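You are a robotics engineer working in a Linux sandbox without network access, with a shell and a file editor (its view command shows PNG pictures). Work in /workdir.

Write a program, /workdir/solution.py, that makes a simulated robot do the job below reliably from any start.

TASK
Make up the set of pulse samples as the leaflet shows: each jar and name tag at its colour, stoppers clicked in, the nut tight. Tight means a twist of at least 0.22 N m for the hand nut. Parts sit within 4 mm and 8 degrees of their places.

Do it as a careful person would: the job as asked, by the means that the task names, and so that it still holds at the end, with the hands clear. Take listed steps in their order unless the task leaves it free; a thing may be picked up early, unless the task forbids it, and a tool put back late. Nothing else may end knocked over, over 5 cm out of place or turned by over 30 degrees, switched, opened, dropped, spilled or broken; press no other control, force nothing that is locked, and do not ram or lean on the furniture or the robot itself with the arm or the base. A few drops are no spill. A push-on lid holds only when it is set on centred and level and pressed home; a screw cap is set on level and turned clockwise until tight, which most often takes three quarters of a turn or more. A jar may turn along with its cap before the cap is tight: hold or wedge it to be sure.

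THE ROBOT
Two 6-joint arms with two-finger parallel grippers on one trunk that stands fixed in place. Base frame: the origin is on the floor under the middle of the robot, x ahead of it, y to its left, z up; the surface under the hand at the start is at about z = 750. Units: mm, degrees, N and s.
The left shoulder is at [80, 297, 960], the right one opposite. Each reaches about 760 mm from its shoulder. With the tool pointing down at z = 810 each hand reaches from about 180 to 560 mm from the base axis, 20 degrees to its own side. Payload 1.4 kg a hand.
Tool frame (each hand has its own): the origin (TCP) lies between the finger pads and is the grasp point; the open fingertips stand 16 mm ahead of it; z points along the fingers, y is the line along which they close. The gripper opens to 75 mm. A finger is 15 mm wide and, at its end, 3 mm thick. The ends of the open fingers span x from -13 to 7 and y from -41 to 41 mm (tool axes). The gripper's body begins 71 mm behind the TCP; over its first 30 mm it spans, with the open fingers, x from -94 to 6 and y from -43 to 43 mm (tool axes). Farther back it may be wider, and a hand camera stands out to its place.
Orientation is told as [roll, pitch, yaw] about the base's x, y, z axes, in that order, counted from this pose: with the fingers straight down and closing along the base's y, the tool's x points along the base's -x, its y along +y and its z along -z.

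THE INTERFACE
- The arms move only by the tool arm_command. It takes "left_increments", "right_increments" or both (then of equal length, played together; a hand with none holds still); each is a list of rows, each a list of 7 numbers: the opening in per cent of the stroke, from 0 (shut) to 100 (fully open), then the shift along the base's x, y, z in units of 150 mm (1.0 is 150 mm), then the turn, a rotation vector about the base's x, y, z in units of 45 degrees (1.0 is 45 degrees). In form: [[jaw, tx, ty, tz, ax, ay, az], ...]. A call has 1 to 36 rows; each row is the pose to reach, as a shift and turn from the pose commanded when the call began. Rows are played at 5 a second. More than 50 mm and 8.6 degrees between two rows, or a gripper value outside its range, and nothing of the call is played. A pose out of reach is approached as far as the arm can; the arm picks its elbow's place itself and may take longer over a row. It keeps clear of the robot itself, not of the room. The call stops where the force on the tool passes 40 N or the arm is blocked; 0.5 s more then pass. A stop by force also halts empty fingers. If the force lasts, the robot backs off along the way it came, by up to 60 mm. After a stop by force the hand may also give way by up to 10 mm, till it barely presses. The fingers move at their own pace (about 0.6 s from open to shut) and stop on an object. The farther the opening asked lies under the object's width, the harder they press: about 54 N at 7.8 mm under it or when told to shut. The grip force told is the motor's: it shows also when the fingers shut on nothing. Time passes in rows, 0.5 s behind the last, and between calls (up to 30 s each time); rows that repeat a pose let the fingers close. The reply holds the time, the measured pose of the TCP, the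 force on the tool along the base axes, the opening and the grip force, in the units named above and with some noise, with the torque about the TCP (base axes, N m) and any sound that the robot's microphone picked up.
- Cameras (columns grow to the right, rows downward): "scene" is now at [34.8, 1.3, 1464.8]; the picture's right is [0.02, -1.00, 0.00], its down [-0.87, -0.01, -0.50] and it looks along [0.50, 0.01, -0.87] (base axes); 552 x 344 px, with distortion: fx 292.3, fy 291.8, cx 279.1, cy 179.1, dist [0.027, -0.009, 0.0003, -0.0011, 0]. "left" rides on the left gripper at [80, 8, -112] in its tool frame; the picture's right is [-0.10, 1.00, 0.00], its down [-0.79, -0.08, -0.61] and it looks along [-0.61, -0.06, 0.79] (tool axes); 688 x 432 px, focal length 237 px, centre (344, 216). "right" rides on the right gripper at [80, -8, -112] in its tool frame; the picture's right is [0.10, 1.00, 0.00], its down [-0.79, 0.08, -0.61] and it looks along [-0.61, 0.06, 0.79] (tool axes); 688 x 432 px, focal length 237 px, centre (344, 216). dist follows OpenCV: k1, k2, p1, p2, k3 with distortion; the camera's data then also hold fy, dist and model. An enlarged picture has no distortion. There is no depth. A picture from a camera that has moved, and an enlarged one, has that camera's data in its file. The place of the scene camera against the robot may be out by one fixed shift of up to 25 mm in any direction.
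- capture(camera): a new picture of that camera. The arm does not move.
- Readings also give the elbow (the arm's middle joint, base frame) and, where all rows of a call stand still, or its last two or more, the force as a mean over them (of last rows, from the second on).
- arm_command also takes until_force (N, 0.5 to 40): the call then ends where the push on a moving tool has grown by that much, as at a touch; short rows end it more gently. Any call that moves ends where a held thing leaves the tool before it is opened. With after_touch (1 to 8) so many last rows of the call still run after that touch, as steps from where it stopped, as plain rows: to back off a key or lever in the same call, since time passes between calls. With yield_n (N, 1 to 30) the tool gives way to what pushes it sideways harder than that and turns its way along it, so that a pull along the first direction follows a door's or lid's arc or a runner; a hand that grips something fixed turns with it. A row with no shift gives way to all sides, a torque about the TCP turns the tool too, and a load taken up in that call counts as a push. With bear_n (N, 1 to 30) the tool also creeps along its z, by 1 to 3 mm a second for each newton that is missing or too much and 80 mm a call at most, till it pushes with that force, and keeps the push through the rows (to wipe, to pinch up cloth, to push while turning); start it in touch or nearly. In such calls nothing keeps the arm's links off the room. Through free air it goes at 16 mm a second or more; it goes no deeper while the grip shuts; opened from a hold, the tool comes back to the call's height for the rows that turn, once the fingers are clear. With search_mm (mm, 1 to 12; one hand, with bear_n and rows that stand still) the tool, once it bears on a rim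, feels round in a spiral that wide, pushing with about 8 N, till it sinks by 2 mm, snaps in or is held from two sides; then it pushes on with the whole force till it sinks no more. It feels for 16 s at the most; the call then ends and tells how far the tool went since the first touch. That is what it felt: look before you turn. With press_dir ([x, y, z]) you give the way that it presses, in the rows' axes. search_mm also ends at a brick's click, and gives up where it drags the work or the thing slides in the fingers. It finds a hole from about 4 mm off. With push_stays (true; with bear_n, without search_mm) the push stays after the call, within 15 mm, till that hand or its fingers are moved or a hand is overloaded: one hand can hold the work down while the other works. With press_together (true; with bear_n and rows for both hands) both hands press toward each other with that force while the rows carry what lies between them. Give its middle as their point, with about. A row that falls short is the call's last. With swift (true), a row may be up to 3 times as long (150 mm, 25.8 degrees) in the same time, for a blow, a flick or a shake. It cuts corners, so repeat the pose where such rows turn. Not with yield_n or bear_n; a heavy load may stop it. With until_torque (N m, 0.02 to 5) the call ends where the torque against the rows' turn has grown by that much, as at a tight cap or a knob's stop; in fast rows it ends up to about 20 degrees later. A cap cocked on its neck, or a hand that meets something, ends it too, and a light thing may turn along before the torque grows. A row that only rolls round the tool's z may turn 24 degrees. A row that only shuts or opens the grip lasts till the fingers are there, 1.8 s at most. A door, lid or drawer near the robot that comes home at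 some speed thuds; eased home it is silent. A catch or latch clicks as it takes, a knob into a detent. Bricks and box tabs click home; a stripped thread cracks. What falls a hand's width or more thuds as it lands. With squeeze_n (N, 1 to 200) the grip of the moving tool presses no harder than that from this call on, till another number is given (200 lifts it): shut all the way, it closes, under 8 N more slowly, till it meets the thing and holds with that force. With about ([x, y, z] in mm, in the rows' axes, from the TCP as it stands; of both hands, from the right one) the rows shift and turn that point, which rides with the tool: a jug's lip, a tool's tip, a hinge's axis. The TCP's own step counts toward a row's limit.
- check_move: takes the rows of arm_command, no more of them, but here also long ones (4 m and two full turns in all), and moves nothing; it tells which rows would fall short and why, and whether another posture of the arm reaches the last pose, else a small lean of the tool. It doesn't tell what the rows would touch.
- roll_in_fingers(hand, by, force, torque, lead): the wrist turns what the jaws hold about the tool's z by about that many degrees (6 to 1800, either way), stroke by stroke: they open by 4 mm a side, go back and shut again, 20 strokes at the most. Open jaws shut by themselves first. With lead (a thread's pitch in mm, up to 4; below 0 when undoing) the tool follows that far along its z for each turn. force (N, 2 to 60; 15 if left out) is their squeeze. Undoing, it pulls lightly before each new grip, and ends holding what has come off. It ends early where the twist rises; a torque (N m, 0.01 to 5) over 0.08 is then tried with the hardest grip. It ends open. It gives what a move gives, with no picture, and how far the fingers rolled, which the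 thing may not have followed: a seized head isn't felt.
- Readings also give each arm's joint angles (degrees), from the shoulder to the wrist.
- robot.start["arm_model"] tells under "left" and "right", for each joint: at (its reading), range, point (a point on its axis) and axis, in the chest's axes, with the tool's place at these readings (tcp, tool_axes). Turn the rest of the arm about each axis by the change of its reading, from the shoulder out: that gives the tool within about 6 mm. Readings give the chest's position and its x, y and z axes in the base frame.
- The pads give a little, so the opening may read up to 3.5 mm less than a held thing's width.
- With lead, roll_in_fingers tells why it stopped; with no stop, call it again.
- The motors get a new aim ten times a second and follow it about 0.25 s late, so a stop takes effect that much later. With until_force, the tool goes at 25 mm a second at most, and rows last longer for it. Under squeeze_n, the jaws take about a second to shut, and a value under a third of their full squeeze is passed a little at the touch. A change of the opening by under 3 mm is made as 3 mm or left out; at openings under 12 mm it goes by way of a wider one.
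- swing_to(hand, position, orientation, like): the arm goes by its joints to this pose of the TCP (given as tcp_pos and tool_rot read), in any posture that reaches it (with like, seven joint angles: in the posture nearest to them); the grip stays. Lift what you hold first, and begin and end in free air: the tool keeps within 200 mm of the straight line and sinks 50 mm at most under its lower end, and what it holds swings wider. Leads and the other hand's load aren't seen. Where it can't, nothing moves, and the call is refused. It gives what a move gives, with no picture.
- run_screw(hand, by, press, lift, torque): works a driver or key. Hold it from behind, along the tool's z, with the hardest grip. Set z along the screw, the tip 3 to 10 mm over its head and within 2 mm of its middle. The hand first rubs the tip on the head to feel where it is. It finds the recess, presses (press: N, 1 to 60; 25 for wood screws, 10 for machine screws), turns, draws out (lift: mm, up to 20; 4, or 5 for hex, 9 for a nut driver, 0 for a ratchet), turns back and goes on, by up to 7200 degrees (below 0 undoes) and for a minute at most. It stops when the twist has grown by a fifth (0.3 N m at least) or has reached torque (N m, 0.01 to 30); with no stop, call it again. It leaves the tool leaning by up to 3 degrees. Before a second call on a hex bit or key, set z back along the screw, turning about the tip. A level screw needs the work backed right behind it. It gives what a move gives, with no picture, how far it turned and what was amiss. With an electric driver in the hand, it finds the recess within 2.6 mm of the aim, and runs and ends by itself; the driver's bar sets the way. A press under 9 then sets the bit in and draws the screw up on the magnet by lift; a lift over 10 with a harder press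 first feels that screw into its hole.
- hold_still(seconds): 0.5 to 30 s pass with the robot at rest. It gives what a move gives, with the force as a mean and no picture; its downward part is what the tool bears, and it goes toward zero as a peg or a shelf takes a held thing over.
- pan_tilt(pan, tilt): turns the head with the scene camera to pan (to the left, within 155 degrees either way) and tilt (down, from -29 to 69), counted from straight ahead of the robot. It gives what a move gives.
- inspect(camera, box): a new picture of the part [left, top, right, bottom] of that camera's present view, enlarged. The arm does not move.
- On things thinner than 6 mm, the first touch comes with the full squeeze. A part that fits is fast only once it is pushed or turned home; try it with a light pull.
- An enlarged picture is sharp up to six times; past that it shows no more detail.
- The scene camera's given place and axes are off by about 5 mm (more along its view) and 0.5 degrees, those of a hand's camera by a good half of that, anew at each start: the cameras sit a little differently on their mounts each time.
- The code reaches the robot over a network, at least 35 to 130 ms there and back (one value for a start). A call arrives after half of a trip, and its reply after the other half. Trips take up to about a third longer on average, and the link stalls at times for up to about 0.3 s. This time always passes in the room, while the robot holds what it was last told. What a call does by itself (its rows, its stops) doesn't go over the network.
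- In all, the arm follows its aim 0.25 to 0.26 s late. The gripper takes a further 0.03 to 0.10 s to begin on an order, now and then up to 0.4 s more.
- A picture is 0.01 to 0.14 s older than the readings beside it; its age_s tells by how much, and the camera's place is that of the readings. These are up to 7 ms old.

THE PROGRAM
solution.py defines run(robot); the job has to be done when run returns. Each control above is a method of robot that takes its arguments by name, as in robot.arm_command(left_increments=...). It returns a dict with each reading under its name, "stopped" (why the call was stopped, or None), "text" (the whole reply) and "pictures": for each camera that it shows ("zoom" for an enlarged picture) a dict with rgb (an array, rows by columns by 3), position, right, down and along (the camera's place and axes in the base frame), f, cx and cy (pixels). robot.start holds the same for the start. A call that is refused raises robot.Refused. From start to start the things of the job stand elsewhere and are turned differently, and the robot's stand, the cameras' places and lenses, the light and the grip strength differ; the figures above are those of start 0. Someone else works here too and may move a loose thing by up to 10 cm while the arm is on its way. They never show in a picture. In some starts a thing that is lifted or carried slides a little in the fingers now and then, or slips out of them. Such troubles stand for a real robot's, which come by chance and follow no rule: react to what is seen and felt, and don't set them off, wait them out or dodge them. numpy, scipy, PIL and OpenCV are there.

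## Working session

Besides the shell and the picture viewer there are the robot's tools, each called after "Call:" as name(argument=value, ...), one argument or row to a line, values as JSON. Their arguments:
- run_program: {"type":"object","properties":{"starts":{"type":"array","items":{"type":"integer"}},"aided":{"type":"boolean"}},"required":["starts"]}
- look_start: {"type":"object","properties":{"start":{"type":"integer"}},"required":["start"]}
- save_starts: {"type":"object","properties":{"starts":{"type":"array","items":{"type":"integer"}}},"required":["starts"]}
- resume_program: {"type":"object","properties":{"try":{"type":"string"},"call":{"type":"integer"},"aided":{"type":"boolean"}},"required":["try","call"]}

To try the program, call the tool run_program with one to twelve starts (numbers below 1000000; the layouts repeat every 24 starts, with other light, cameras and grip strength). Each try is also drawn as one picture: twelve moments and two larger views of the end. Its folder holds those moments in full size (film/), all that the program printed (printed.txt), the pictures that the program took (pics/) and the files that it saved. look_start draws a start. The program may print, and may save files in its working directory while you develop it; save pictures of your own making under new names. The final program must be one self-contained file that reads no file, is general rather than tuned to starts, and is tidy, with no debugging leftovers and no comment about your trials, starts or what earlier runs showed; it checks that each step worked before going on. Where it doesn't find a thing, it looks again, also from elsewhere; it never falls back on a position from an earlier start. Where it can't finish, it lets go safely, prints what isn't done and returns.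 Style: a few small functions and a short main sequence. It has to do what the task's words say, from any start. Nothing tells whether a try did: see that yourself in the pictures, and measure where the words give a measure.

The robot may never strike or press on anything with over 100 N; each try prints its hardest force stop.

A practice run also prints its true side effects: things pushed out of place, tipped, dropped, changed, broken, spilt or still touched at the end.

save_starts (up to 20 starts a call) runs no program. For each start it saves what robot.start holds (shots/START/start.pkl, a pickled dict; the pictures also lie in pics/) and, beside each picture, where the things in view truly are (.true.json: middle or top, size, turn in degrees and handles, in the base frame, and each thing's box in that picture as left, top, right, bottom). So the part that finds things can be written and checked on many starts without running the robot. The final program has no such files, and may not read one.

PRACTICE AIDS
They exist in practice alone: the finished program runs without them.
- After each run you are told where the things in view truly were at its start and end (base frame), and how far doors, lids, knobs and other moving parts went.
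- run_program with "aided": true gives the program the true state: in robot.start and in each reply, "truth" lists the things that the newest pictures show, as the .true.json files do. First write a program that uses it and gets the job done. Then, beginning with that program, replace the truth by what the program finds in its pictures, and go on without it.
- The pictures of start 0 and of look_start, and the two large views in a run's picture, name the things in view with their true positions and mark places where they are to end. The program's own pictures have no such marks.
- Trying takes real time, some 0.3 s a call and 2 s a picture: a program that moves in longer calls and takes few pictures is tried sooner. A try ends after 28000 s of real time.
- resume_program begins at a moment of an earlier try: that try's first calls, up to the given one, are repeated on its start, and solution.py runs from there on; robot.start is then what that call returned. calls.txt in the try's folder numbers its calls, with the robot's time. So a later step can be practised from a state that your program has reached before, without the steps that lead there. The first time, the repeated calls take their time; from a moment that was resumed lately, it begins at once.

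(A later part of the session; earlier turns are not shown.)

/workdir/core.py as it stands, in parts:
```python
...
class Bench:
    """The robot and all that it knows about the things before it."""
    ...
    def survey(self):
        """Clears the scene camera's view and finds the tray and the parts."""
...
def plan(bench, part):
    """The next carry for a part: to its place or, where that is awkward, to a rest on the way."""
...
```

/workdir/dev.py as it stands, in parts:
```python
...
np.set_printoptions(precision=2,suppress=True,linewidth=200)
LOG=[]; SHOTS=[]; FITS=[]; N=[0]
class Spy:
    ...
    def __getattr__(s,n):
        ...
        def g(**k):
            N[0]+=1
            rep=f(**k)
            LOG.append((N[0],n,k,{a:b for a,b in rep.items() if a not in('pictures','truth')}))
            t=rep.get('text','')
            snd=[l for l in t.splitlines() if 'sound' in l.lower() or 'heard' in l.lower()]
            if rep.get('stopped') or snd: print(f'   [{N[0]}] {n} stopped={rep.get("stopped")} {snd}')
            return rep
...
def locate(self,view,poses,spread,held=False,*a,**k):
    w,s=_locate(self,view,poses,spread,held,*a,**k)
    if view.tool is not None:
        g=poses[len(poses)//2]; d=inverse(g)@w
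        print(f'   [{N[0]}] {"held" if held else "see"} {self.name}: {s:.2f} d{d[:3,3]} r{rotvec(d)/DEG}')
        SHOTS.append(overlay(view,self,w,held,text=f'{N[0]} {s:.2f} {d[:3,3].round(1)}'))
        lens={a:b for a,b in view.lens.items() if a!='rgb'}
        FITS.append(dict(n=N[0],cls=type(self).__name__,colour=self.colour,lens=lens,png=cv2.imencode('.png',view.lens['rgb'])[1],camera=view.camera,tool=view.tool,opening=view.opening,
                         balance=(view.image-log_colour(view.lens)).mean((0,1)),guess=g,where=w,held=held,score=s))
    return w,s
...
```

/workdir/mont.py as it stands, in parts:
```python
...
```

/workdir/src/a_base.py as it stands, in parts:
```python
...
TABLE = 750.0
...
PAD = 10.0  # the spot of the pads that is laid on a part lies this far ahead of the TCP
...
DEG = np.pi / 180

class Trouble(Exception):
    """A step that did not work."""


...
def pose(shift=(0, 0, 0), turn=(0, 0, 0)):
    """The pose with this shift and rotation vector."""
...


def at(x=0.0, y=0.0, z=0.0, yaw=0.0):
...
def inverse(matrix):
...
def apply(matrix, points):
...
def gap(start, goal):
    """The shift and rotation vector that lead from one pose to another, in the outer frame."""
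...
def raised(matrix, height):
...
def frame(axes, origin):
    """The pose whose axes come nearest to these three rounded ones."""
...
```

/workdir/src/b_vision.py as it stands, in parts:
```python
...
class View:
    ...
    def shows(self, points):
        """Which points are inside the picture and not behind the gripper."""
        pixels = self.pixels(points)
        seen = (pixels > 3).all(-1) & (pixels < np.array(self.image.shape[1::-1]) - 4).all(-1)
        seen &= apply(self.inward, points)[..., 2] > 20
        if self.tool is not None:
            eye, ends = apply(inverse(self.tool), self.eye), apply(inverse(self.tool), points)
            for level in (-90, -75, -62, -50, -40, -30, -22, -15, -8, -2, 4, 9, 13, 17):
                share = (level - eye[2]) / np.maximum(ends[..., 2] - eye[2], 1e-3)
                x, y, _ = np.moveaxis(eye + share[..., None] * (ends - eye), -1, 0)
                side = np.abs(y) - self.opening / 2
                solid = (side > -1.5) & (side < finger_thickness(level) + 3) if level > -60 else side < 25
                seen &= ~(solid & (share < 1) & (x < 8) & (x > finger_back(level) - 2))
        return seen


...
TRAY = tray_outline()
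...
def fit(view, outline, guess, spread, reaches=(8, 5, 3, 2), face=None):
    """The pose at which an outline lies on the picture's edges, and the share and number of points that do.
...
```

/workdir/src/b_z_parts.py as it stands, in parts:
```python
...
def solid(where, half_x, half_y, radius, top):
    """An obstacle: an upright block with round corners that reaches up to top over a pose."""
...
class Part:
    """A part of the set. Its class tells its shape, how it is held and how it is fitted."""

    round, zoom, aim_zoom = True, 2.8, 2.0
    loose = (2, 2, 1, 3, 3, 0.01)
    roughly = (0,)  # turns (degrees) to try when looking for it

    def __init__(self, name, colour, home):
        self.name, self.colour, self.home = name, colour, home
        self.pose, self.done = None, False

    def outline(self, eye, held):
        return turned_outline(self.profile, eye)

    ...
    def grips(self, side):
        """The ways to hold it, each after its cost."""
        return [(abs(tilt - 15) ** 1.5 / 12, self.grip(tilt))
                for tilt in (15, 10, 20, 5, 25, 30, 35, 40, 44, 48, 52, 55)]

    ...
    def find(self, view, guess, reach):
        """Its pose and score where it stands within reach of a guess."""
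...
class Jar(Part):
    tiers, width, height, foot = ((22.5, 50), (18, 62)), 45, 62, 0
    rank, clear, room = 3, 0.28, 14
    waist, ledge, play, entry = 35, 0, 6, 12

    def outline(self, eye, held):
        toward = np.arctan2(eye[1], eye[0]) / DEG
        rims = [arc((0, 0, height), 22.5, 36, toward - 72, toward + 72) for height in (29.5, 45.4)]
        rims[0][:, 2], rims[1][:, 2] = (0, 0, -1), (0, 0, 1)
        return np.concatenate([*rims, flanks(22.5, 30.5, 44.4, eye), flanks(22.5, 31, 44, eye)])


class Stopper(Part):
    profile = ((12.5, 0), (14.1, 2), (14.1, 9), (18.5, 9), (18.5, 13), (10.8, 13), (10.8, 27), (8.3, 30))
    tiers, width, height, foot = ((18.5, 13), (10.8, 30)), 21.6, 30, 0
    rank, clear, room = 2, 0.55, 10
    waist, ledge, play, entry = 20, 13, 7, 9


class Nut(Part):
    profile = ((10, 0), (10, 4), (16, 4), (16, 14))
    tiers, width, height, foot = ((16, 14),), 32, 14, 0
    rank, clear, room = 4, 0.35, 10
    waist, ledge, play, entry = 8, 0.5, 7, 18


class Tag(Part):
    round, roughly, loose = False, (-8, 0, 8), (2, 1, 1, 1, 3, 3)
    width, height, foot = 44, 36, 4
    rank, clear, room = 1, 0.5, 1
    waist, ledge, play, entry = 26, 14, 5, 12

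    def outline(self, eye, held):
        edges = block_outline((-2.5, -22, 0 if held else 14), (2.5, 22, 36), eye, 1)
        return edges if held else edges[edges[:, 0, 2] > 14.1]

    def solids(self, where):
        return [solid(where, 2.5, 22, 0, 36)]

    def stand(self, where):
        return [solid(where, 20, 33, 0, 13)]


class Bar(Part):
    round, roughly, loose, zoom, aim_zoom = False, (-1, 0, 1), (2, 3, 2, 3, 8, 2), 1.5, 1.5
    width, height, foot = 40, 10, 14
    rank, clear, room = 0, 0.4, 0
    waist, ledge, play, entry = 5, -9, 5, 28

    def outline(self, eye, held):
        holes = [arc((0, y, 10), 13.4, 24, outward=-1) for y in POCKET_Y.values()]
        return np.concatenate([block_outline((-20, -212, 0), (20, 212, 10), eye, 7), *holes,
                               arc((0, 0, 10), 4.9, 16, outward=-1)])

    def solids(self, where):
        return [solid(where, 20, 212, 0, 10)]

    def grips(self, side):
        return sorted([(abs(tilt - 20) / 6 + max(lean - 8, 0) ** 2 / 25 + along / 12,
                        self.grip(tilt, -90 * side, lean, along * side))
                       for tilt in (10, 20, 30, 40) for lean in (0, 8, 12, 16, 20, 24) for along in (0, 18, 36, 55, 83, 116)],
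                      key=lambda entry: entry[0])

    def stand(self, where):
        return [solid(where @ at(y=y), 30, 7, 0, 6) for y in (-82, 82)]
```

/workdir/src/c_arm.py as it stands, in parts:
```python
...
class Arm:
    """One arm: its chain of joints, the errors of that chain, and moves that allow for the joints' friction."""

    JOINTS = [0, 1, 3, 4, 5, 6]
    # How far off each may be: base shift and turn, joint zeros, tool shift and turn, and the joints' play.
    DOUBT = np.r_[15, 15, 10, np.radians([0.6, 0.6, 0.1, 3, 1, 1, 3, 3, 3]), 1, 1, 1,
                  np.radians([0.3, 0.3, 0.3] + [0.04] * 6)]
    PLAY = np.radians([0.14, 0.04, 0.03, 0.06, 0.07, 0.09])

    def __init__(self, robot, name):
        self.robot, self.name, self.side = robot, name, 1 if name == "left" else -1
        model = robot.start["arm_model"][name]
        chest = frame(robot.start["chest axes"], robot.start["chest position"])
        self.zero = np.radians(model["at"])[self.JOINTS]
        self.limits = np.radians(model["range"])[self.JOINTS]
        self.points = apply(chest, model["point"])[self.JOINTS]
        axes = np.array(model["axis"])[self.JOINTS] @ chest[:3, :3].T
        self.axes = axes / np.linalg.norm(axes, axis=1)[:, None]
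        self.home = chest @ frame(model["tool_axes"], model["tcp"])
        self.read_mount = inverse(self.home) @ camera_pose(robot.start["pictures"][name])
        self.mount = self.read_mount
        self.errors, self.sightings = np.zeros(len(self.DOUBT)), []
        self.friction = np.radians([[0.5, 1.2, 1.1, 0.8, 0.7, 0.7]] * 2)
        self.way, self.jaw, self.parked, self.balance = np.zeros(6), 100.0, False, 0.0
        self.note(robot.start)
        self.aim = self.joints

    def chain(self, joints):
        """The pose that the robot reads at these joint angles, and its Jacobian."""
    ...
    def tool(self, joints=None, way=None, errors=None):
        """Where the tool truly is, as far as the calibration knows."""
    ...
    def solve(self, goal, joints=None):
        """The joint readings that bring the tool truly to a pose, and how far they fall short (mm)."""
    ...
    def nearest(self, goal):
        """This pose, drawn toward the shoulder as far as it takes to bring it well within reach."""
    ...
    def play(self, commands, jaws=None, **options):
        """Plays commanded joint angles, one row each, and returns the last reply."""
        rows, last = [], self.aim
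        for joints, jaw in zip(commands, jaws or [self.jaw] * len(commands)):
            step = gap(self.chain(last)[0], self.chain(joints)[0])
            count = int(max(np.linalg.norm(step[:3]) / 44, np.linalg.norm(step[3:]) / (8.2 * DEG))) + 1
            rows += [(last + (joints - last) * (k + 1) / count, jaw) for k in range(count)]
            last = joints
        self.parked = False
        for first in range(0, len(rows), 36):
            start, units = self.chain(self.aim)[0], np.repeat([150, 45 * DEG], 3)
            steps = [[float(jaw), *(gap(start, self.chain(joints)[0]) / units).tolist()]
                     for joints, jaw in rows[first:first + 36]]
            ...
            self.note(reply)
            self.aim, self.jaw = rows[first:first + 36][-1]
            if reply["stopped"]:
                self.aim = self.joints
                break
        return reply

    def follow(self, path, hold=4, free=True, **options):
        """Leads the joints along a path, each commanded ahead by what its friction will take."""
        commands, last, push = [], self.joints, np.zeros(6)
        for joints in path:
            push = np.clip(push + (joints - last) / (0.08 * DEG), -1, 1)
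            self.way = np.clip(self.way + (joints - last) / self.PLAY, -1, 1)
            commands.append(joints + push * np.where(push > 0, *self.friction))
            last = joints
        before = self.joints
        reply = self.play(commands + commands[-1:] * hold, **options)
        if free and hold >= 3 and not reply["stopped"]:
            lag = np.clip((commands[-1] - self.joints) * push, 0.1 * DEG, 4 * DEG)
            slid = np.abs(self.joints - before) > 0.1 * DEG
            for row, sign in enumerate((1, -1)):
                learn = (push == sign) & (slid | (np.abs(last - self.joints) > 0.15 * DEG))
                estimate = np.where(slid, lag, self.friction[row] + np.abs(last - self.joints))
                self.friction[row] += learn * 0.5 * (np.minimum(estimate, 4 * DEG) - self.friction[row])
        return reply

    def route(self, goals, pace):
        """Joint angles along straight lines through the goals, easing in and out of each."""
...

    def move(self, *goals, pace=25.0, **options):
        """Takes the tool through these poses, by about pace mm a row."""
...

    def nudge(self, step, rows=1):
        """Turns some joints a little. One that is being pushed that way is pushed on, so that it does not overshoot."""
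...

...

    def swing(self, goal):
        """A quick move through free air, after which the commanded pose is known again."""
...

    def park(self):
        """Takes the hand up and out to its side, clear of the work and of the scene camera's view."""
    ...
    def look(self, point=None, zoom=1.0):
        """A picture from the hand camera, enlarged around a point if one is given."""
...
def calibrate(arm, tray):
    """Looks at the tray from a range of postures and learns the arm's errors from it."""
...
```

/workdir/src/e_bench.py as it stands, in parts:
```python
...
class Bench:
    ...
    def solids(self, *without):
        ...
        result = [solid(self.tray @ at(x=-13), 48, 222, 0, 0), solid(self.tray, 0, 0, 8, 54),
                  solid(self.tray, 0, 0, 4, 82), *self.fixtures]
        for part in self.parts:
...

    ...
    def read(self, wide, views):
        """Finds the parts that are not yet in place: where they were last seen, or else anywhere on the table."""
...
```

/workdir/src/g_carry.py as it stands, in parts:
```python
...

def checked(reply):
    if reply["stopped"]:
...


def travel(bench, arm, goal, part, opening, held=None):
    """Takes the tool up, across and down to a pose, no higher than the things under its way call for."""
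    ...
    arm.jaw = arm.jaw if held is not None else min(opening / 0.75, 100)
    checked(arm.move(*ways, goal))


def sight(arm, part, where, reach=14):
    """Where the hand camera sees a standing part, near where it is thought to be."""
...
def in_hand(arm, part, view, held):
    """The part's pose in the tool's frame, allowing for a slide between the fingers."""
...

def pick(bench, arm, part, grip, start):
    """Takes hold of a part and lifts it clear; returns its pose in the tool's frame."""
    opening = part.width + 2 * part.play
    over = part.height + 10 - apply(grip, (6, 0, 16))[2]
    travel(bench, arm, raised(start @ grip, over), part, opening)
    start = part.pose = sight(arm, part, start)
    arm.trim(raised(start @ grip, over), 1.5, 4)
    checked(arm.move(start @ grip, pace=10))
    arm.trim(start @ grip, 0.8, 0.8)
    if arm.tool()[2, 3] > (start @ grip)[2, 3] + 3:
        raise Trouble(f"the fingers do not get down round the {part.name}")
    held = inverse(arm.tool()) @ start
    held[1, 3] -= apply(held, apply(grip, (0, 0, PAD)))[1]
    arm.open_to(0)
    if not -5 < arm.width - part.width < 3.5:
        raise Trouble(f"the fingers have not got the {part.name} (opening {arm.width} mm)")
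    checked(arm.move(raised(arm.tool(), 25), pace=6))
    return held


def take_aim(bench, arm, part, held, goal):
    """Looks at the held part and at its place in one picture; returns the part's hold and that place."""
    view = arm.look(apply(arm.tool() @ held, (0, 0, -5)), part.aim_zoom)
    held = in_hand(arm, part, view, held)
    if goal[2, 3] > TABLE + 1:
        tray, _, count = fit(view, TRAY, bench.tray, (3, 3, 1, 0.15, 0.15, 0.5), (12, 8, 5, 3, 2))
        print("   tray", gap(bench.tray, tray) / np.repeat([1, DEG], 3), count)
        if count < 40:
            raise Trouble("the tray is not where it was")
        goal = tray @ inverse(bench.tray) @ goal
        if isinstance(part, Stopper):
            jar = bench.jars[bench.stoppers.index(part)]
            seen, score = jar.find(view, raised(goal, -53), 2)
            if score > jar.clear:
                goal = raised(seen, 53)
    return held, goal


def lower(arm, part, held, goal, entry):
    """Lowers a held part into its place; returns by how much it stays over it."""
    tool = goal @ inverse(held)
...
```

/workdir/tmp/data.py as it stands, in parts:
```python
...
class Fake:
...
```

```bash
cd /workdir && python - <<'E'
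s=open('src/c_arm.py').read()
s=s.replace('''    PLAY = np.radians([0.14, 0.04, 0.03, 0.06, 0.07, 0.09])
''','''    PLAY = np.radians([0.14, 0.04, 0.03, 0.06, 0.07, 0.09])
    STIFFNESS = np.array([80, 80, 80, 10, 10, 10]) * 1e3  # N mm / rad
    WRIST = np.array([0, 0, 0, 1, 1, 1])
''')
s=s.replace('''        self.friction = np.radians([[0.5, 1.2, 1.1, 0.8, 0.7, 0.7]] * 2)
''','''        self.friction = np.radians([[0.45, 1.2, 1.0, 0.75, 0.65, 0.65], [0.45, 1.5, 1.2, 0.7, 0.65, 0.65]])
''')
s=s.replace("self.way, self.jaw, self.parked, self.balance = np.zeros(6), 100.0, False, 0.0","self.way, self.jaw, self.load, self.parked, self.balance = np.zeros(6), 100.0, 0.0, False, 0.0")
s=s.replace('''            if reply["stopped"]:
                self.aim = self.joints
                break
        return reply
''','''            if reply["stopped"] or "out of reach" in reply["text"]:
                self.aim = self.joints
                if "until_torque" not in options:
                    raise Trouble(f"a move of the {self.name} arm fell short: {reply['stopped'] or 'out of reach'}")
                break
        return reply

    def bearing(self, joints, push=0.0):
        """The command at which the arm rests at these joint angles, carries its load and pushes down (N)."""
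        return (joints + (self.friction[0] - self.friction[1]) / 2
                + self.chain(joints)[1][2] * (self.load - push) / self.STIFFNESS)
''')
a=s.index('    def follow(self'); b=s.index('    def route(self')
s=s[:a]+'''    def follow(self, path, hold=4, free=True, **options):
        """Leads the joints along a path, each commanded ahead by what its friction will take."""
        commands, last, push = [], self.joints, np.zeros(6)
        for joints in path:
            push = np.clip(push + (joints - last) / (0.08 * DEG), -1, 1)
            self.way = np.clip(self.way + (joints - last) / self.PLAY, -1, 1)
            commands.append(self.bearing(joints) + push * self.friction.mean(0))
            last = joints
        before = self.joints
        reply = self.play(commands + commands[-1:] * hold, **options)
        if free and hold >= 3 and not reply["stopped"]:
            short = np.clip((last - self.joints) * push, -0.6 * DEG, 0.6 * DEG) * (np.abs(last - before) > 0.4 * DEG)
            self.friction = np.maximum(self.friction + 0.2 * short * [push == 1, push == -1], 0.1 * DEG)
        return reply

'''+s[b:]
a=s.index('    def nudge(self'); b=s.index('    def swing(self')
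s=s[:a]+'''    def rock(self, command, joints, strength=2.0, rows=18):
        """Rocks some joints round a command, less and less, which frees them of their friction."""
        wave = np.sign(np.sin((np.arange(rows)[:, None] + [0.5, 2.5, 0.5, 0.5, 1.5, 0.5]) * np.pi / 2))
        size = np.linspace(strength, 0.5, rows)[:, None] * self.friction.mean(0) * joints
        self.way = self.way * (1 - joints)
        return self.play([*(command + wave * size), command])

    def dip(self, joints):
        """The turn of the shoulder that lowers the tool by a millimetre, and the shift that this gives."""
        shift = self.chain(joints)[1][:3, 1]
        return np.eye(6)[1] / -shift[2], shift / -shift[2]

    def trim(self, goal, held, within, height=np.inf, angle=3.0):
        """Turns the wrist till the shoulder alone would take a thing in the hand exactly to a pose.

        Where the thing is more than height over or under that pose, the shoulder is turned as well.
        """
        command = self.bearing(self.joints)
        for k in range(4):
            here, (turn, slope) = self.tool() @ held, self.dip(self.joints)
            error = gap(here, goal)
            sideways, lifted, turned = (error[:3] + slope * error[2])[:2], abs(error[2]) > height, abs(error[5]) / DEG
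            DEBUG(f'      trim {k} {sideways} {error[2]:.1f} {error[5]/DEG:.2f}')
            if np.linalg.norm(sideways) < within and not lifted and turned < angle:
                break
            wrist = self.chain(self.joints)[1][:, 3:]
            shifts = wrist[:3] + np.cross(wrist[3:].T, here[:3, 3] - self.tool()[:3, 3]).T
            step = np.linalg.solve(np.r_[(shifts + np.outer(slope, shifts[2]))[:2], wrist[5:]], np.r_[sideways, error[5]])
            command = command + (np.r_[0, 0, 0, step] + turn * (shifts[2] @ step - error[2]) * lifted) * (0.8 if k else 1)
            self.rock(command, self.WRIST + np.eye(6)[1] * lifted)

    def press(self, force):
        """Pushes straight down with a force (N) on what the hand bears on, and eases off again."""
        return self.play([self.bearing(self.joints, force * share) for share in (0.25, 0.5, 0.75, 1, 1, 1, 1, 0.5, 0.1)])

    def open_to(self, width, **options):
        """Sets the fingers to an opening (mm) while the arm stays where it is."""
        return self.play([self.bearing(self.joints)] * 4, [np.clip(width / 0.75, 0, 100)] * 4, **options)

'''+s[b:]
open('src/c_arm.py','w').write(s)

s=open('src/a_base.py').read()
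s=s.replace('''class Trouble(''','''def DEBUG(*a):
    print(*a)


class Trouble(''')
open('src/a_base.py','w').write(s)

s=open('src/b_vision.py').read()
s=s.replace("(side > -1.5) &","(side > 1.5) &")
open('src/b_vision.py','w').write(s)

s=open('src/e_bench.py').read()
s=s.replace('''                  solid(self.tray, 0, 0, 4, 82), *self.fixtures]''','''                  solid(self.tray, 0, 0, 4, 82), solid(at(), 182, 435, 0, 875),
                  *(solid(at(*arm.points[0]), 0, 0, 60, 200) for arm in self.arms), *self.fixtures]''')
open('src/e_bench.py','w').write(s)

s=open('src/b_z_parts.py').read()
s=s.replace("for tilt in (15, 10, 20, 5, 25, 30, 35, 40, 44, 48, 52, 55)","for tilt in (15, 10, 20, 5, 25, 0, 30, 35, 40, 44, 48, 52, 55)")
s=s.replace("round, zoom, aim_zoom = True, 2.8, 2.0","round, zoom, aim_zoom, weight = True, 2.8, 2.0, 0.0")
s=s.replace("waist, ledge, play, entry = 35, 0, 6, 12","waist, ledge, play, entry, weight = 35, 0, 7, 12, 0.8")
s=s.replace("waist, ledge, play, entry = 20, 13, 7, 9","waist, ledge, play, entry = 22, 13.5, 7, 9")
s=s.replace("waist, ledge, play, entry = 8, 0.5, 7, 18","waist, ledge, play, entry = 9, 1.5, 7, 18")
s=s.replace("waist, ledge, play, entry = 5, -9, 5, 28","waist, ledge, play, entry, weight = 5, -9, 5, 28, 1.0")
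open('src/b_z_parts.py','w').write(s)

s=open('src/g_carry.py').read()
a=s.index('def checked'); b=s.index('def travel')
s=s[:a]+s[b:]
s=s.replace("checked(arm.move(*ways, goal))","arm.move(*ways, goal)")
a=s.index('def pick(')
s=s[:a]+'''def pick(bench, arm, part, grip, start):
    """Takes hold of a part and lifts it clear; returns its pose in the tool's frame."""
    over = part.height + 12 - apply(grip, (6, 0, 16))[2]
    travel(bench, arm, raised(start @ grip, over), part, part.width + 2 * part.play)
    start = part.pose = sight(arm, part, start)
    if np.linalg.norm(gap(arm.tool(), start @ grip)[:2]) > 3:
        arm.move(raised(start @ grip, over - 4), pace=10, hold=2)
    arm.move(raised(start @ grip, 1), pace=8)
    arm.trim(start @ grip, np.eye(4), 2, part.leeway)
    if arm.tool()[2, 3] > (start @ grip)[2, 3] + part.leeway + 2:
        raise Trouble(f"the fingers do not get down round the {part.name}")
    held = inverse(arm.tool()) @ start
    held[1, 3] -= apply(held, apply(grip, (0, 0, PAD)))[1]
    arm.open_to(0)
    if not -5 < arm.width - part.width < 3.5:
        raise Trouble(f"the fingers have not got the {part.name} (opening {arm.width} mm)")
    arm.load = part.weight
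    arm.move(raised(arm.tool(), 22), pace=7, hold=0)
    return held


def take_aim(bench, arm, part, held, goal):
    """Looks at the held part and at its place in one picture; returns the part's hold and that place."""
    view = arm.look(apply(arm.tool() @ held, (0, 0, -5)), part.aim_zoom)
    held = in_hand(arm, part, view, held)
    if goal[2, 3] > TABLE + 1:
        tray, _, count = fit(view, TRAY, bench.tray, (3, 3, 1, 0.15, 0.15, 0.5), (12, 8, 5, 3, 2))
        DEBUG("   tray", gap(bench.tray, tray) / np.repeat([1, DEG], 3), count)
        if count < 40:
            raise Trouble("the tray is not where it was")
        goal = tray @ inverse(bench.tray) @ goal
        if isinstance(part, Stopper):
            jar = bench.jars[bench.stoppers.index(part)]
            seen, score = jar.find(view, raised(goal, -53), 2)
            if score > jar.clear:
                goal = at(*gap(goal, raised(seen, 53))[:3]) @ goal
    return held, goal


def hover(arm, held, mouth):
    """The tool's pose from which the shoulder alone takes a held part down to a pose."""
    joints = arm.solve(mouth @ inverse(held))[0]
    return arm.tool(joints - 8 * arm.dip(joints)[0])


def over(arm, held, goal):
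    """How far a held part is over a pose."""
    return (arm.tool() @ held)[2, 3] - goal[2, 3]


def enter(arm, part, held, mouth):
    """Lines a held part up with the mouth of its place and lowers it in; True if it went in."""
    arm.trim(mouth, held, 0.6, angle=3 if part.round else 0.5)
    turn, slope = arm.dip(arm.joints)
    command = arm.bearing(arm.joints + turn * (over(arm, held, mouth) + 5)) + np.sign(turn) * arm.friction.mean(0)
    command[3:] = arm.aim[3:]
    arm.play([arm.aim + (command - arm.aim) * min(k / 7, 1) for k in range(2, 11)])
    e = gap(mouth, arm.tool() @ held)
    DEBUG('   dipped', e[:3], (e[:3] + slope * e[2])[:2])
    for strength in (3, 4.5):
        if over(arm, held, mouth) > -2.5:
            command = command + turn * 2
            arm.rock(command, arm.WRIST, strength)
            DEBUG('   rocked', gap(mouth, arm.tool() @ held)[:3])
    return over(arm, held, mouth) < -2.5


def let_go(arm, part):
    arm.load = 0.0
    arm.open_to(part.width + 2 * part.play)
    arm.move(arm.nearest(raised(arm.tool(), part.height + 12 - part.waist)), pace=9, hold=2)


def put(bench, arm, part, held, goal):
    """Carries a held part to a pose, seats it there and lets go."""
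    entry = part.entry if goal[2, 3] > TABLE + 1 else 0
    travel(bench, arm, hover(arm, held, raised(goal, entry)), part, part.width, held)
    for attempt in range(5):
        held, aim = take_aim(bench, arm, part, held, goal)
        error = gap(arm.tool(), hover(arm, held, raised(aim, entry)))
        DEBUG('   hover error', error[:3], error[3:] / DEG)
        if np.linalg.norm(error[:2]) < 7 and error[2] < 5 and np.linalg.norm(error[3:5]) < 3 * DEG:
            if not entry or enter(arm, part, held, raised(aim, entry)):
                break
            arm.move(raised(arm.tool(), 8), pace=4, hold=0)
        arm.move(hover(arm, held, raised(aim, entry)), pace=6)
    else:
        raise Trouble(f"the {part.name} does not go in")
    arm.move(raised(aim, -3) @ inverse(held), pace=4, free=False)
    DEBUG('   lowered', gap(aim, arm.tool() @ held)[:3])
    if isinstance(part, Stopper) and entry:
        for force in (8, 14, 20, 26, 32):
            reply = arm.press(force)
            DEBUG('   pressed', force, gap(aim, arm.tool() @ held)[:3], [k for k in reply if k not in arm.robot.start], reply['text'][-150:] if 'click' in reply['text'] else '')
            if 'click' in reply['text']:
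                break
    else:
        arm.press(5)
        DEBUG('   pressed', gap(aim, arm.tool() @ held)[:3])
    let_go(arm, part)
    part.pose = sight(arm, part, aim, 4)
    DEBUG("   rests", gap(aim, part.pose)[:3])
'''
open('src/g_carry.py','w').write(s)
s=open('src/b_z_parts.py').read()
s=s.replace("    loose = (2, 2, 1, 3, 3, 0.01)\n","    loose, leeway = (2, 2, 1, 3, 3, 0.01), 1.8\n")
s=s.replace("    waist, ledge, play, entry, weight = 35, 0, 7, 12, 0.8\n","    waist, ledge, play, entry, weight, leeway = 35, 0, 7, 12, 0.8, 5\n")
s=s.replace("    waist, ledge, play, entry = 26, 14, 5, 12\n","    waist, ledge, play, entry, leeway = 27, 14, 5, 12, 3\n")
open('src/b_z_parts.py','w').write(s)
E
./build.sh; cd tmp; python - <<'E'
from data import *
a=Arm(Fake(0),'left'); print(a.points)
E
time python plantest.py 24 29 30 36
```

```text
[[  60.12  300.08  919.1 ]
 [  79.82  296.67  960.  ]
 [ 100.82  293.16 1223.1 ]
 [ 349.1   251.16 1208.  ]
 [ 388.1   244.54 1134.  ]
 [ 349.3   251.26 1098.7 ]]
24 r L15|o L30|w L20|g L15|b L15|y L35(207,2)|s R15|s R15|s R15|s R25|s R35|s R44|b L15|r R15 L15|g L20(6,3)|y L20(6,3)|w R20|o R15|k L43 lean16 y0 tab2.6|h L44 19s
29 r L10|o L15 R15|w L30|g L15|b L15|y L20|s R15|s R15|s R15|s R15|s R25|s R35|b L25|r R20|g L20(6,3)|y L20(6,3)|w R20|o R15|k L43 lean16 y18 tab2.6|h L15 12s
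30 r L15|w L25|o L35|g L15|b L15|y L35(120,2)|s R15|s R15|s R15|s R20|s R35|s R52|b L20|r R30|g L20(6,3)|y L20(6,3)|w R20|o R15|k R43 lean16 y-36 tab2.6|h L40 19s
36 o L15 R15|w R20|r L15|y L15 R15|g L15|b L15|s R0|s R15|s R15|s R15|s R15|s R30|b R25|r R15|g L25|y L30|w R15|o R15|k R34 lean16 y0 tab3.2|h L52 16s
real	1m5.866s
user	1m4.179s
sys	0m1.150s
```

```bash
cd /workdir && python - <<'E'
s=open('dev.py').read()
s=s.replace("LOG=[]; SHOTS","""_f=[None]
def DEBUG(*a):
    if _f[0] is None: _f[0]=open('log.txt','w')
    print(*a,file=_f[0],flush=True)
core.DEBUG=DEBUG
LOG=[]; SHOTS""")
s=s.replace("if rep.get('stopped') or snd: print(","if rep.get('stopped') or snd: DEBUG(").replace("        print(f'   [{N[0]}] {\"held\"","        DEBUG(f'   [{N[0]}] {\"held\"")
open('dev.py','w').write(s)
E
cat > solution.py <<'E'
import sys; sys.path.insert(0,'/workdir')
from dev import *
def move_part(b,p):
    for k in range(3):
        arm,grip,start,goal=plan(b,p)
        DEBUG(p.name,arm.name,'tilt',round(np.degrees(np.arccos(-grip[2,2]))),start[:3,3],'->',goal[:3,3],'t',LOG[-1][3].get('time'))
        held=pick(b,arm,p,grip,start); put(b,arm,p,held,goal)
        if np.linalg.norm(gap(goal,b.tray@p.home)[:3])<1: p.done=True; break
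@guarded
def run(robot):
    b=Bench(robot); b.survey()
    for a in b.arms: calibrate(a,b.tray)
    L,R=b.arms
    far=lambda a,w: np.hypot(*(w[:2,3]-a.points[0,:2]))
    ps=sorted([p.pose for p in b.stoppers],key=lambda w:far(R,w))
    for p,w in zip(b.stoppers[::-1],ps): p.pose=w
    for p in sorted(b.jars,key=lambda p:far(L,p.pose))+b.stoppers[::-1]+b.tags:
        try: move_part(b,p)
        except Trouble as e:
            print(p.name,e); DEBUG('TROUBLE',e)
            for a in b.arms:
                if not a.parked: a.load=0; a.open_to(60); a.park()
    for a in b.arms: a.park()
    b.head.look(b.tray[:3,3],2.6)
E
echo
```

```text
(no output)
```

Call:
run_program(
  starts=[0,5,6,12],
)

```text
start 0: the program ran to its end; ended at 802 s after 353 calls; force stops 0; side effects: none; picture: runs/018_start0/film.png
truly, at the start (base frame, mm): black sample jar middle [562.0, 396.0, 781.0], turned -13.0 degrees; black name tag middle [535.0, 73.0, 772.0], turned -100.0 degrees; red sample jar middle [294.0, 300.0, 781.0], turned 163.0 degrees; red name tag middle [543.0, -168.0, 772.0], turned -86.0 degrees; green sample jar middle [560.0, 317.0, 781.0], turned -130.0 degrees; green name tag middle [546.0, 138.0, 772.0], turned -100.0 degrees; yellow sample jar middle [604.0, 558.0, 781.0], turned 9.0 degrees; yellow name tag middle [557.0, 203.0, 772.0], turned -100.0 degrees; white sample jar middle [454.0, 320.0, 781.0], turned -173.0 degrees; white name tag middle [533.0, -36.0, 772.0], turned -86.0 degrees; orange sample jar middle [395.0, 412.0, 781.0], turned -101.0 degrees; orange name tag middle [538.0, -102.0, 772.0], turned -86.0 degrees; keeper bar middle [621.0, 18.0, 769.0], turned -90.0 degrees; small stopper middle [404.0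, -270.0, 765.0], turned 65.0 degrees; small stopper middle [408.0, -339.0, 765.0], turned 80.0 degrees; small stopper middle [481.0, -323.0, 765.0], turned 33.0 degrees
truly, at the end (base frame, mm): black sample jar middle [460.0, 213.0, 789.0], turned -37.0 degrees; black name tag middle [535.0, 73.0, 772.0], turned -99.0 degrees; red sample jar middle [455.0, 145.0, 794.0], turned 162.0 degrees; red name tag middle [414.0, 145.0, 776.0], turned -90.0 degrees; green sample jar middle [461.0, 80.0, 789.0], turned 151.0 degrees; green name tag middle [425.0, 80.0, 782.0], turned -90.0 degrees; yellow sample jar middle [461.0, -19.0, 789.0], turned -101.0 degrees; yellow name tag middle [420.0, -19.0, 772.0], turned -93.0 degrees; white sample jar middle [462.0, -86.0, 789.0], turned 122.0 degrees; white name tag middle [534.0, -35.0, 772.0], turned -86.0 degrees; orange sample jar middle [612.0, -696.0, 773.0], turned -80.0 degrees; orange name tag middle [433.0, -144.0, 788.0], turned -89.0 degrees; keeper bar middle [621.0, 18.0, 769.0], turned -90.0 degrees; small stopper middle [575.0, -702.0, 773.0], turned 100.0 degrees; small stopper middle [462.0, -86.0, 826.0], turned 115.0 degrees; small stopper middle [461.0, -19.0, 827.0], turned 75.0 degrees
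red jar the red jar is not where it was
white jar the white jar is not where it was
stopper of the yellow jar the stopper of the yellow jar is not in the hand
stopper of the green jar the stopper of the green jar is not in the hand
stopper of the red jar the stopper of the red jar is not where it was
stopper of the black jar the stopper of the black jar is not where it was
black name tag the black name tag is not where it was
white name tag the white name tag is not where it was
orange name tag the orange name tag is not where it was
real 1091s calls 353

start 5: the program ran to its end; ended at 883 s after 401 calls; force stops 0; side effects: none; picture: runs/018_start5/film.png
truly, at the start (base frame, mm): black sample jar middle [495.0, 351.0, 781.0], turned -167.0 degrees; black name tag middle [545.0, 19.0, 772.0], turned -87.0 degrees; red sample jar middle [217.0, 179.0, 781.0], turned -129.0 degrees; red name tag middle [559.0, -224.0, 772.0], turned -87.0 degrees; green sample jar middle [494.0, 274.0, 781.0], turned -174.0 degrees; green name tag middle [542.0, 84.0, 772.0], turned -87.0 degrees; yellow sample jar middle [460.0, 473.0, 781.0], turned 62.0 degrees; yellow name tag middle [538.0, 150.0, 772.0], turned -87.0 degrees; white sample jar middle [417.0, 300.0, 781.0], turned -133.0 degrees; white name tag middle [552.0, -92.0, 772.0], turned -87.0 degrees; orange sample jar middle [279.0, 380.0, 781.0], turned -7.0 degrees; orange name tag middle [555.0, -158.0, 772.0], turned -87.0 degrees; keeper bar middle [626.0, -27.0, 769.0], turned -87.0 degrees; small stopper middle [593.0, -309.0, 765.0], turned -139.0 degrees; small stopper middle [429.0, -372.0, 765.0], turned 109.0 degrees; small stopper middle [366.0, -315.0, 765.0], turned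 72.0 degrees
truly, at the end (base frame, mm): black sample jar middle [465.0, 160.0, 793.0], turned 167.0 degrees; black name tag middle [544.0, 18.0, 772.0], turned -87.0 degrees; red sample jar middle [450.0, 86.0, 790.0], turned 169.0 degrees; red name tag middle [412.0, 97.0, 788.0], turned -91.0 degrees; green sample jar middle [459.0, 29.0, 789.0], turned 111.0 degrees; green name tag middle [414.0, 30.0, 776.0], turned -90.0 degrees; yellow sample jar middle [459.0, -70.0, 789.0], turned -17.0 degrees; yellow name tag middle [414.0, -70.0, 776.0], turned -89.0 degrees; white sample jar middle [454.0, -137.0, 794.0], turned -179.0 degrees; white name tag middle [414.0, -136.0, 776.0], turned -91.0 degrees; orange sample jar middle [459.0, -203.0, 789.0], turned -130.0 degrees; orange name tag middle [424.0, -202.0, 782.0], turned -90.0 degrees; keeper bar middle [626.0, -27.0, 769.0], turned -87.0 degrees; small stopper middle [459.0, 29.0, 826.0], turned -101.0 degrees; small stopper middle [283.0, -143.0, 765.0], turned 73.0 degrees; small stopper middle [459.0, -203.0, 826.0], turned 88.0 degrees
red jar the red jar is not where it was
stopper of the white jar the stopper of the white jar does not go in
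stopper of the red jar the fingers have not got the stopper of the red jar (opening 33.9 mm)
stopper of the black jar the stopper of the black jar is not where it was
black name tag the black name tag is not where it was
real 1188s calls 401

start 6: the program ran to its end; ended at 916 s after 404 calls; force stops 0; side effects: none; picture: runs/018_start6/film.png
truly, at the start (base frame, mm): black sample jar middle [534.0, 375.0, 781.0], turned -5.0 degrees; black name tag middle [547.0, 91.0, 772.0], turned -93.0 degrees; red sample jar middle [301.0, 219.0, 781.0], turned -96.0 degrees; red name tag middle [556.0, -177.0, 772.0], turned -91.0 degrees; green sample jar middle [464.0, 323.0, 781.0], turned -76.0 degrees; green name tag middle [551.0, 157.0, 772.0], turned -93.0 degrees; yellow sample jar middle [648.0, 483.0, 781.0], turned 111.0 degrees; yellow name tag middle [555.0, 223.0, 772.0], turned -93.0 degrees; white sample jar middle [385.0, 318.0, 781.0], turned -30.0 degrees; white name tag middle [559.0, -45.0, 772.0], turned -91.0 degrees; orange sample jar middle [391.0, 494.0, 781.0], turned 162.0 degrees; orange name tag middle [557.0, -111.0, 772.0], turned -91.0 degrees; keeper bar middle [645.0, -9.0, 769.0], turned -93.0 degrees; small stopper middle [312.0, -299.0, 765.0], turned -76.0 degrees; small stopper middle [445.0, -523.0, 765.0], turned -112.0 degrees; small stopper middle [554.0, -282.0, 765.0], turned -125.0 degrees
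truly, at the end (base frame, mm): black sample jar middle [459.0, 212.0, 789.0], turned -66.0 degrees; black name tag middle [414.0, 211.0, 776.0], turned -90.0 degrees; red sample jar middle [460.0, 146.0, 789.0], turned -83.0 degrees; red name tag middle [411.0, 146.0, 772.0], turned -94.0 degrees; green sample jar middle [460.0, 80.0, 789.0], turned -155.0 degrees; green name tag middle [415.0, 80.0, 776.0], turned -90.0 degrees; yellow sample jar middle [462.0, -21.0, 789.0], turned 12.0 degrees; yellow name tag middle [413.0, -18.0, 772.0], turned -87.0 degrees; white sample jar middle [456.0, -86.0, 795.0], turned -83.0 degrees; white name tag middle [416.0, -87.0, 788.0], turned -89.0 degrees; orange sample jar middle [462.0, -151.0, 789.0], turned 69.0 degrees; orange name tag middle [424.0, -153.0, 783.0], turned -90.0 degrees; keeper bar middle [645.0, -9.0, 769.0], turned -93.0 degrees; small stopper middle [362.0, -308.0, 765.0], turned -74.0 degrees; small stopper middle [430.0, -86.0, 822.0], turned -53.0 degrees; small stopper middle [462.0, -21.0, 826.0], turned -86.0 degrees
black jar the black jar is not where it was
stopper of the orange jar the stopper of the orange jar is not where it was
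stopper of the white jar the stopper of the white jar is not in the hand
stopper of the green jar a move of the right arm fell short: stopped in row 6 (right hand): the arm was blocked; the commanded pose is now the measured one
stopper of the red jar the fingers have not got the stopper of the red jar (opening 29.7 mm)
stopper of the black jar the stopper of the black jar is not where it was
red name tag the tray is not where it was
orange name tag the orange name tag is not where it was
real 1246s calls 404

start 12: the program ran to its end; ended at 918 s after 414 calls; force stops 0; side effects: none; picture: runs/018_start12/film.png
truly, at the start (base frame, mm): black sample jar middle [575.0, 236.0, 781.0], turned 173.0 degrees; black name tag middle [550.0, -16.0, 772.0], turned -88.0 degrees; red sample jar middle [411.0, 202.0, 781.0], turned 174.0 degrees; red name tag middle [549.0, -243.0, 772.0], turned -92.0 degrees; green sample jar middle [485.0, 250.0, 781.0], turned 167.0 degrees; green name tag middle [548.0, 50.0, 772.0], turned -88.0 degrees; yellow sample jar middle [443.0, 326.0, 781.0], turned -84.0 degrees; yellow name tag middle [546.0, 116.0, 772.0], turned -88.0 degrees; white sample jar middle [311.0, 187.0, 781.0], turned 116.0 degrees; white name tag middle [555.0, -111.0, 772.0], turned -92.0 degrees; orange sample jar middle [267.0, 376.0, 781.0], turned 31.0 degrees; orange name tag middle [552.0, -177.0, 772.0], turned -92.0 degrees; keeper bar middle [620.0, -74.0, 769.0], turned -89.0 degrees; small stopper middle [211.0, -382.0, 765.0], turned 69.0 degrees; small stopper middle [302.0, -479.0, 765.0], turned -46.0 degrees; small stopper middle [342.0, -354.0, 765.0], turned -29.0 degrees
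truly, at the end (base frame, mm): black sample jar middle [474.0, 100.0, 793.0], turned 117.0 degrees; black name tag middle [414.0, 115.0, 782.0], turned -90.0 degrees; red sample jar middle [459.0, 50.0, 790.0], turned -132.0 degrees; red name tag middle [420.0, 47.0, 786.0], turned -85.0 degrees; green sample jar middle [460.0, -20.0, 789.0], turned 105.0 degrees; green name tag middle [413.0, -19.0, 772.0], turned -86.0 degrees; yellow sample jar middle [460.0, -121.0, 789.0], turned -149.0 degrees; yellow name tag middle [414.0, -121.0, 776.0], turned -90.0 degrees; white sample jar middle [310.0, 187.0, 781.0], turned 117.0 degrees; white name tag middle [424.0, -186.0, 772.0], turned -96.0 degrees; orange sample jar middle [316.0, 36.0, 781.0], turned -65.0 degrees; orange name tag middle [409.0, -253.0, 788.0], turned -91.0 degrees; keeper bar middle [620.0, -74.0, 769.0], turned -89.0 degrees; small stopper middle [211.0, -382.0, 765.0], turned 69.0 degrees; small stopper middle [460.0, -121.0, 826.0], turned 13.0 degrees; small stopper middle [457.0, -192.0, 777.0], turned 7.0 degrees
orange jar the orange jar is not where it was
white jar the white jar is not where it was
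black jar the black jar is not where it was
stopper of the orange jar a move of the right arm fell short: out of reach
stopper of the white jar the stopper of the white jar is not where it was
stopper of the green jar the stopper of the green jar is not in the hand
stopper of the red jar the stopper of the red jar is not in the hand
stopper of the black jar the stopper of the black jar is not in the hand
black name tag the black name tag is not where it was
white name tag the white name tag is not where it was
real 1229s calls 414
```

```bash
cd /workdir && grep -v "trim [0-2]" runs/018_start0/log.txt | cut -c1-170 | head -120
```

```text
red jar left tilt 15 [287.86 297.16 750.01] -> [454.73 144.24 757.5 ] t 86.2
   [56] see red jar: 0.77 d[-0.41  0.17 -0.25] r[-0.   -0.03  0.  ]
   [61] held red jar: 0.80 d[ 1.63  0.43 -4.39] r[ 0.46  1.95 -0.1 ]
   tray [ 0.67 -1.07  0.54 -0.   -0.16 -0.11] 300
   hover error [-4.07 -1.37  0.52] [-1.05 -1.62 -0.13]
      trim 3 [-0.64  0.38] -8.1 0.02
   dipped [-3.34  1.89 -3.23] [-2.36  1.49]
   lowered [-3.22  0.68  9.07]
   pressed [-3.07  1.11  9.29]
   [71] see red jar: 0.18 d[-3.19  2.01 -0.04] r[-0.  0. -0.]
TROUBLE the red jar is not where it was
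orange jar left tilt 30 [387.52 409.61 750.01] -> [ 455.97 -153.75  757.5 ] t 134.9
   [77] see orange jar: 0.85 d[0.27 0.31 0.01] r[ 0.01 -0.03  0.  ]
   [84] held orange jar: 0.89 d[ 2.25 -0.16 -1.14] r[-0.23 -0.62 -0.  ]
   tray [ 1.67 -2.57  2.86 -0.22 -0.18 -0.04] 129
   hover error [ 1.59 -1.47  3.62] [ 0.28 -0.03  0.04]
      trim 3 [-0.25 -0.02] -6.2 -0.13
   dipped [ 0.23  1.13 -4.84] [0.88 0.34]
   lowered [ 0.3  -0.84  5.85]
   pressed [0.05 2.59 0.52]
   [93] see orange jar: 0.82 d[-1.9   3.71  0.57] r[-0.01 -0.01 -0.  ]
   rests [1.55 3.87 0.56]
white jar left tilt 20 [446.32 317.9  750.02] -> [455.69 -87.75 757.5 ] t None
   [95] see white jar: 0.54 d[0.95 0.95 0.53] r[ 0.01 -0.01  0.  ]
   [100] held white jar: 0.47 d[ 1.59  0.08 -3.24] r[0.18 1.74 0.  ]
   tray [ 1.88 -2.08  1.83 -0.4  -0.03 -0.15] 190
   hover error [-0.39 -0.79  4.66] [-1.93 -0.72 -0.26]
      trim 3 [-0.28  0.25] -5.5 0.03
   dipped [-0.42  0.5  -5.8 ] [ 0.54 -0.48]
   lowered [ 0.58  0.86 -1.07]
   pressed [ 1.42 -0.95  2.81]
   [109] see white jar: 0.24 d[0.8  1.51 0.49] r[-0.01  0.01 -0.  ]
TROUBLE the white jar is not where it was
green jar left tilt 15 [553.06 314.84 750.03] -> [455.    78.24 757.5 ] t 233.5
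   [115] see green jar: 0.75 d[2.66 1.69 0.37] r[ 0.  0. -0.]
   [120] held green jar: 0.76 d[ 0.2   0.3  -0.32] r[ 0.29  0.19 -0.02]
   tray [ 1.1  -1.59  1.28 -0.17 -0.11 -0.1 ] 134
   hover error [-0.7  -2.5  -0.18] [-0.54  0.19 -0.5 ]
      trim 3 [0.2  0.35] -9.2 0.03
   dipped [-1.39  0.61 -1.43] [-1.03  0.4 ]
   rocked [-0.93  1.32 -6.15]
   lowered [ 0.77 -1.16 -0.23]
   pressed [ 0.74  0.56 -0.09]
   [130] see green jar: 0.55 d[-1.72  2.04  0.18] r[ 0.01 -0.01  0.  ]
   rests [1.51 2.2  0.17]
black jar left tilt 15 [553.82 393.72 750.06] -> [454.46 210.24 757.5 ] t None
   [132] see black jar: 0.51 d[3.51 1.3  0.25] r[-0.  0. -0.]
   [138] held black jar: 0.54 d[ 0.85  0.48 -0.16] r[0.57 0.16 0.  ]
   tray [ 0.7  -0.35  0.64  0.05 -0.18 -0.17] 157
   hover error [ 1.2  -3.54  2.78] [-0.61 -0.77 -0.56]
   dipped [-1.79  1.2  -3.09] [-0.78  0.95]
   lowered [-0.4   0.64 -2.  ]
   pressed [-0.09  1.04 -1.19]
   [146] see black jar: 0.48 d[-1.08  1.32  0.06] r[-0.   -0.01 -0.  ]
   rests [-0.75  1.52  0.06]
yellow jar left tilt 30 [594.96 555.58 750.02] -> [455.42 -21.75 757.5 ] t None
   [148] see yellow jar: 0.84 d[7.69 1.7  0.5 ] r[-0.    0.02 -0.  ]
   [156] held yellow jar: 0.74 d[-1.7   0.12  3.78] r[ 0.2  -0.74 -0.  ]
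   tray [ 1.98 -1.67  1.39 -0.21 -0.13 -0.28] 125
   hover error [ 0.15 -4.23 -2.99] [ 0.14  0.31 -0.48]
      trim 3 [-0.44  0.24] -13.6 0.22
   dipped [-0.99  1.71 -2.83] [-0.42  1.28]
   lowered [-1.67  1.13 -0.55]
   pressed [-0.79  1.78  0.13]
   [165] see yellow jar: 0.53 d[-3.92  1.75  0.87] r[ 0.  0. -0.]
   rests [1.36 4.08 0.86]
stopper of the orange jar right tilt 15 [ 401.47 -272.12  749.94] -> [ 455.97 -153.75  810.5 ] t None
   [170] see stopper of the orange jar: 0.80 d[ 0.36 -0.35 -0.02] r[-0.  0.  0.]
   [175] held stopper of the orange jar: 0.43 d[-1.46 -0.03  0.37] r[ 1.3   0.99 -0.  ]
   tray [ 0.7   0.07 -0.07 -0.06 -0.13  0.06] 187
   [175] see orange jar: 0.68 d[-1.04  1.09  0.1 ] r[ 0.01 -0.   -0.  ]
   hover error [1.29 1.55 0.4 ] [-0.99 -1.75  0.18]
      trim 3 [ 0.26 -0.22] -8.5 0.15
   dipped [-2.04 -0.6  -4.42] [-0.96 -0.22]
   lowered [-0.62 -0.65  2.87]
   pressed 8 [-0.47 -1.11  2.85] ["right joints allow a turn about the tool's z of"] 
   pressed 14 [-0.22 -1.97  2.72] ["right joints allow a turn about the tool's z of"] 
   [183] arm_command stopped=None ['heard: snap']
   pressed 20 [-0.37 -2.21  1.28] ["right joints allow a turn about the tool's z of", 'heard'] 
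   pressed 26 [-0.1  -2.28  1.27] ["right joints allow a turn about the tool's z of"] 
   pressed 32 [ 0.32 -2.42  1.02] ["right joints allow a turn about the tool's z of"] 
   [188] see stopper of the orange jar: 0.73 d[ 1.6  -1.33 -0.25] r[ 0.  0. -0.]
   rests [ 1.96 -0.7  -0.24]
stopper of the white jar right tilt 15 [ 405.9  -341.42  749.96] -> [455.69 -87.75 810.5 ] t None
   [190] see stopper of the white jar: 0.60 d[ 2.44 -0.16  0.08] r[-0.  0.  0.]
   [196] held stopper of the white jar: 0.44 d[0.21 0.55 1.17] r[ 1.2  -2.19  0.  ]
   tray [ 0.73  0.09  0.49  0.02 -0.13  0.03] 206
   [196] see white jar: 0.13 d[-0.19 -1.36  0.03] r[0. 0. 0.]
   hover error [ 2.13  2.47 -1.24] [-2.02  0.87  0.18]
   dipped [-0.17 -1.02  1.35] [-0.44 -1.16]
   rocked [-0.23  0.39  1.23]
   rocked [ 2.73 -0.27 -5.77]
   lowered [2.23 1.21 2.81]
   pressed 8 [2.82 0.58 2.93] ["right joints allow a turn about the tool's z of"] 
   pressed 14 [3.33 0.16 2.73] ["right joints allow a turn about the tool's z of"] 
   [205] arm_command stopped=None ['heard: snap']
   pressed 20 [3.16 0.17 1.54] ["right joints allow a turn about the tool's z of", 'heard'] 
   pressed 26 [3.59 0.33 1.77] ["right joints allow a turn about the tool's z of"] 
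   pressed 32 [ 3.93 -0.11  1.54] ["right joints allow a turn about the tool's z of"] 
   [210] see stopper of the white jar: 0.83 d[ 1.83 -1.99  0.21] r[ 0.    0.01 -0.  ]
   rests [ 2.55 -0.89  0.21]
stopper of the yellow jar right tilt 15 [ 478.   -324.86  749.96] -> [455.42 -21.75 810.5 ] t None
   [212] see stopper of the yellow jar: 0.72 d[ 1.   -0.72  0.06] r[-0.  0.  0.]
   [218] held stopper of the yellow jar: 0.16 d[ 1.05 -0.31  5.38] r[  1.21 -13.41   0.07]
TROUBLE the stopper of the yellow jar is not in the hand
stopper of the green jar right tilt 25 [ 487.56 -422.2   749.97] -> [455.    78.24 810.5 ] t 505.9
   [224] see stopper of the green jar: 0.66 d[ 3.41 -1.78  0.04] r[0. 0. 0.]
   [230] held stopper of the green jar: 0.28 d[-2.72 -0.19  1.29] r[-0.3   0.73 -0.01]
TROUBLE the stopper of the green jar is not in the hand
stopper of the red jar right tilt 35 [ 468.98 -478.12  749.93] -> [454.73 144.24 810.5 ] t 530.3
   [236] see stopper of the red jar: 0.54 d[ 8.25 -2.07  0.03] r[-0. -0. -0.]
TROUBLE the stopper of the red jar is not where it was
stopper of the black jar right tilt 44 [ 631.54 -415.4   749.96] -> [454.46 210.24 810.5 ] t 540.6
   [242] see stopper of the black jar: 0.27 d[11.27 -2.43  0.12] r[-0.  0.  0.]
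TROUBLE the stopper of the black jar is not where it was
black name tag left tilt 15 [528.88  71.66 753.97] -> [408.46 210.05 757.5 ] t 553.2
   [248] see black name tag: 0.46 d[ 3.68  0.   -0.89] r[ 0.  -0.   0.8]
TROUBLE the black name tag is not where it was
red name tag right tilt 35 [ 537.7  -168.74  753.98] -> [408.73 144.05 757.5 ] t 564.1
   [254] see red name tag: 0.99 d[ 4.44 -1.28 -0.87] r[-0.01 -0.   -0.5 ]
```

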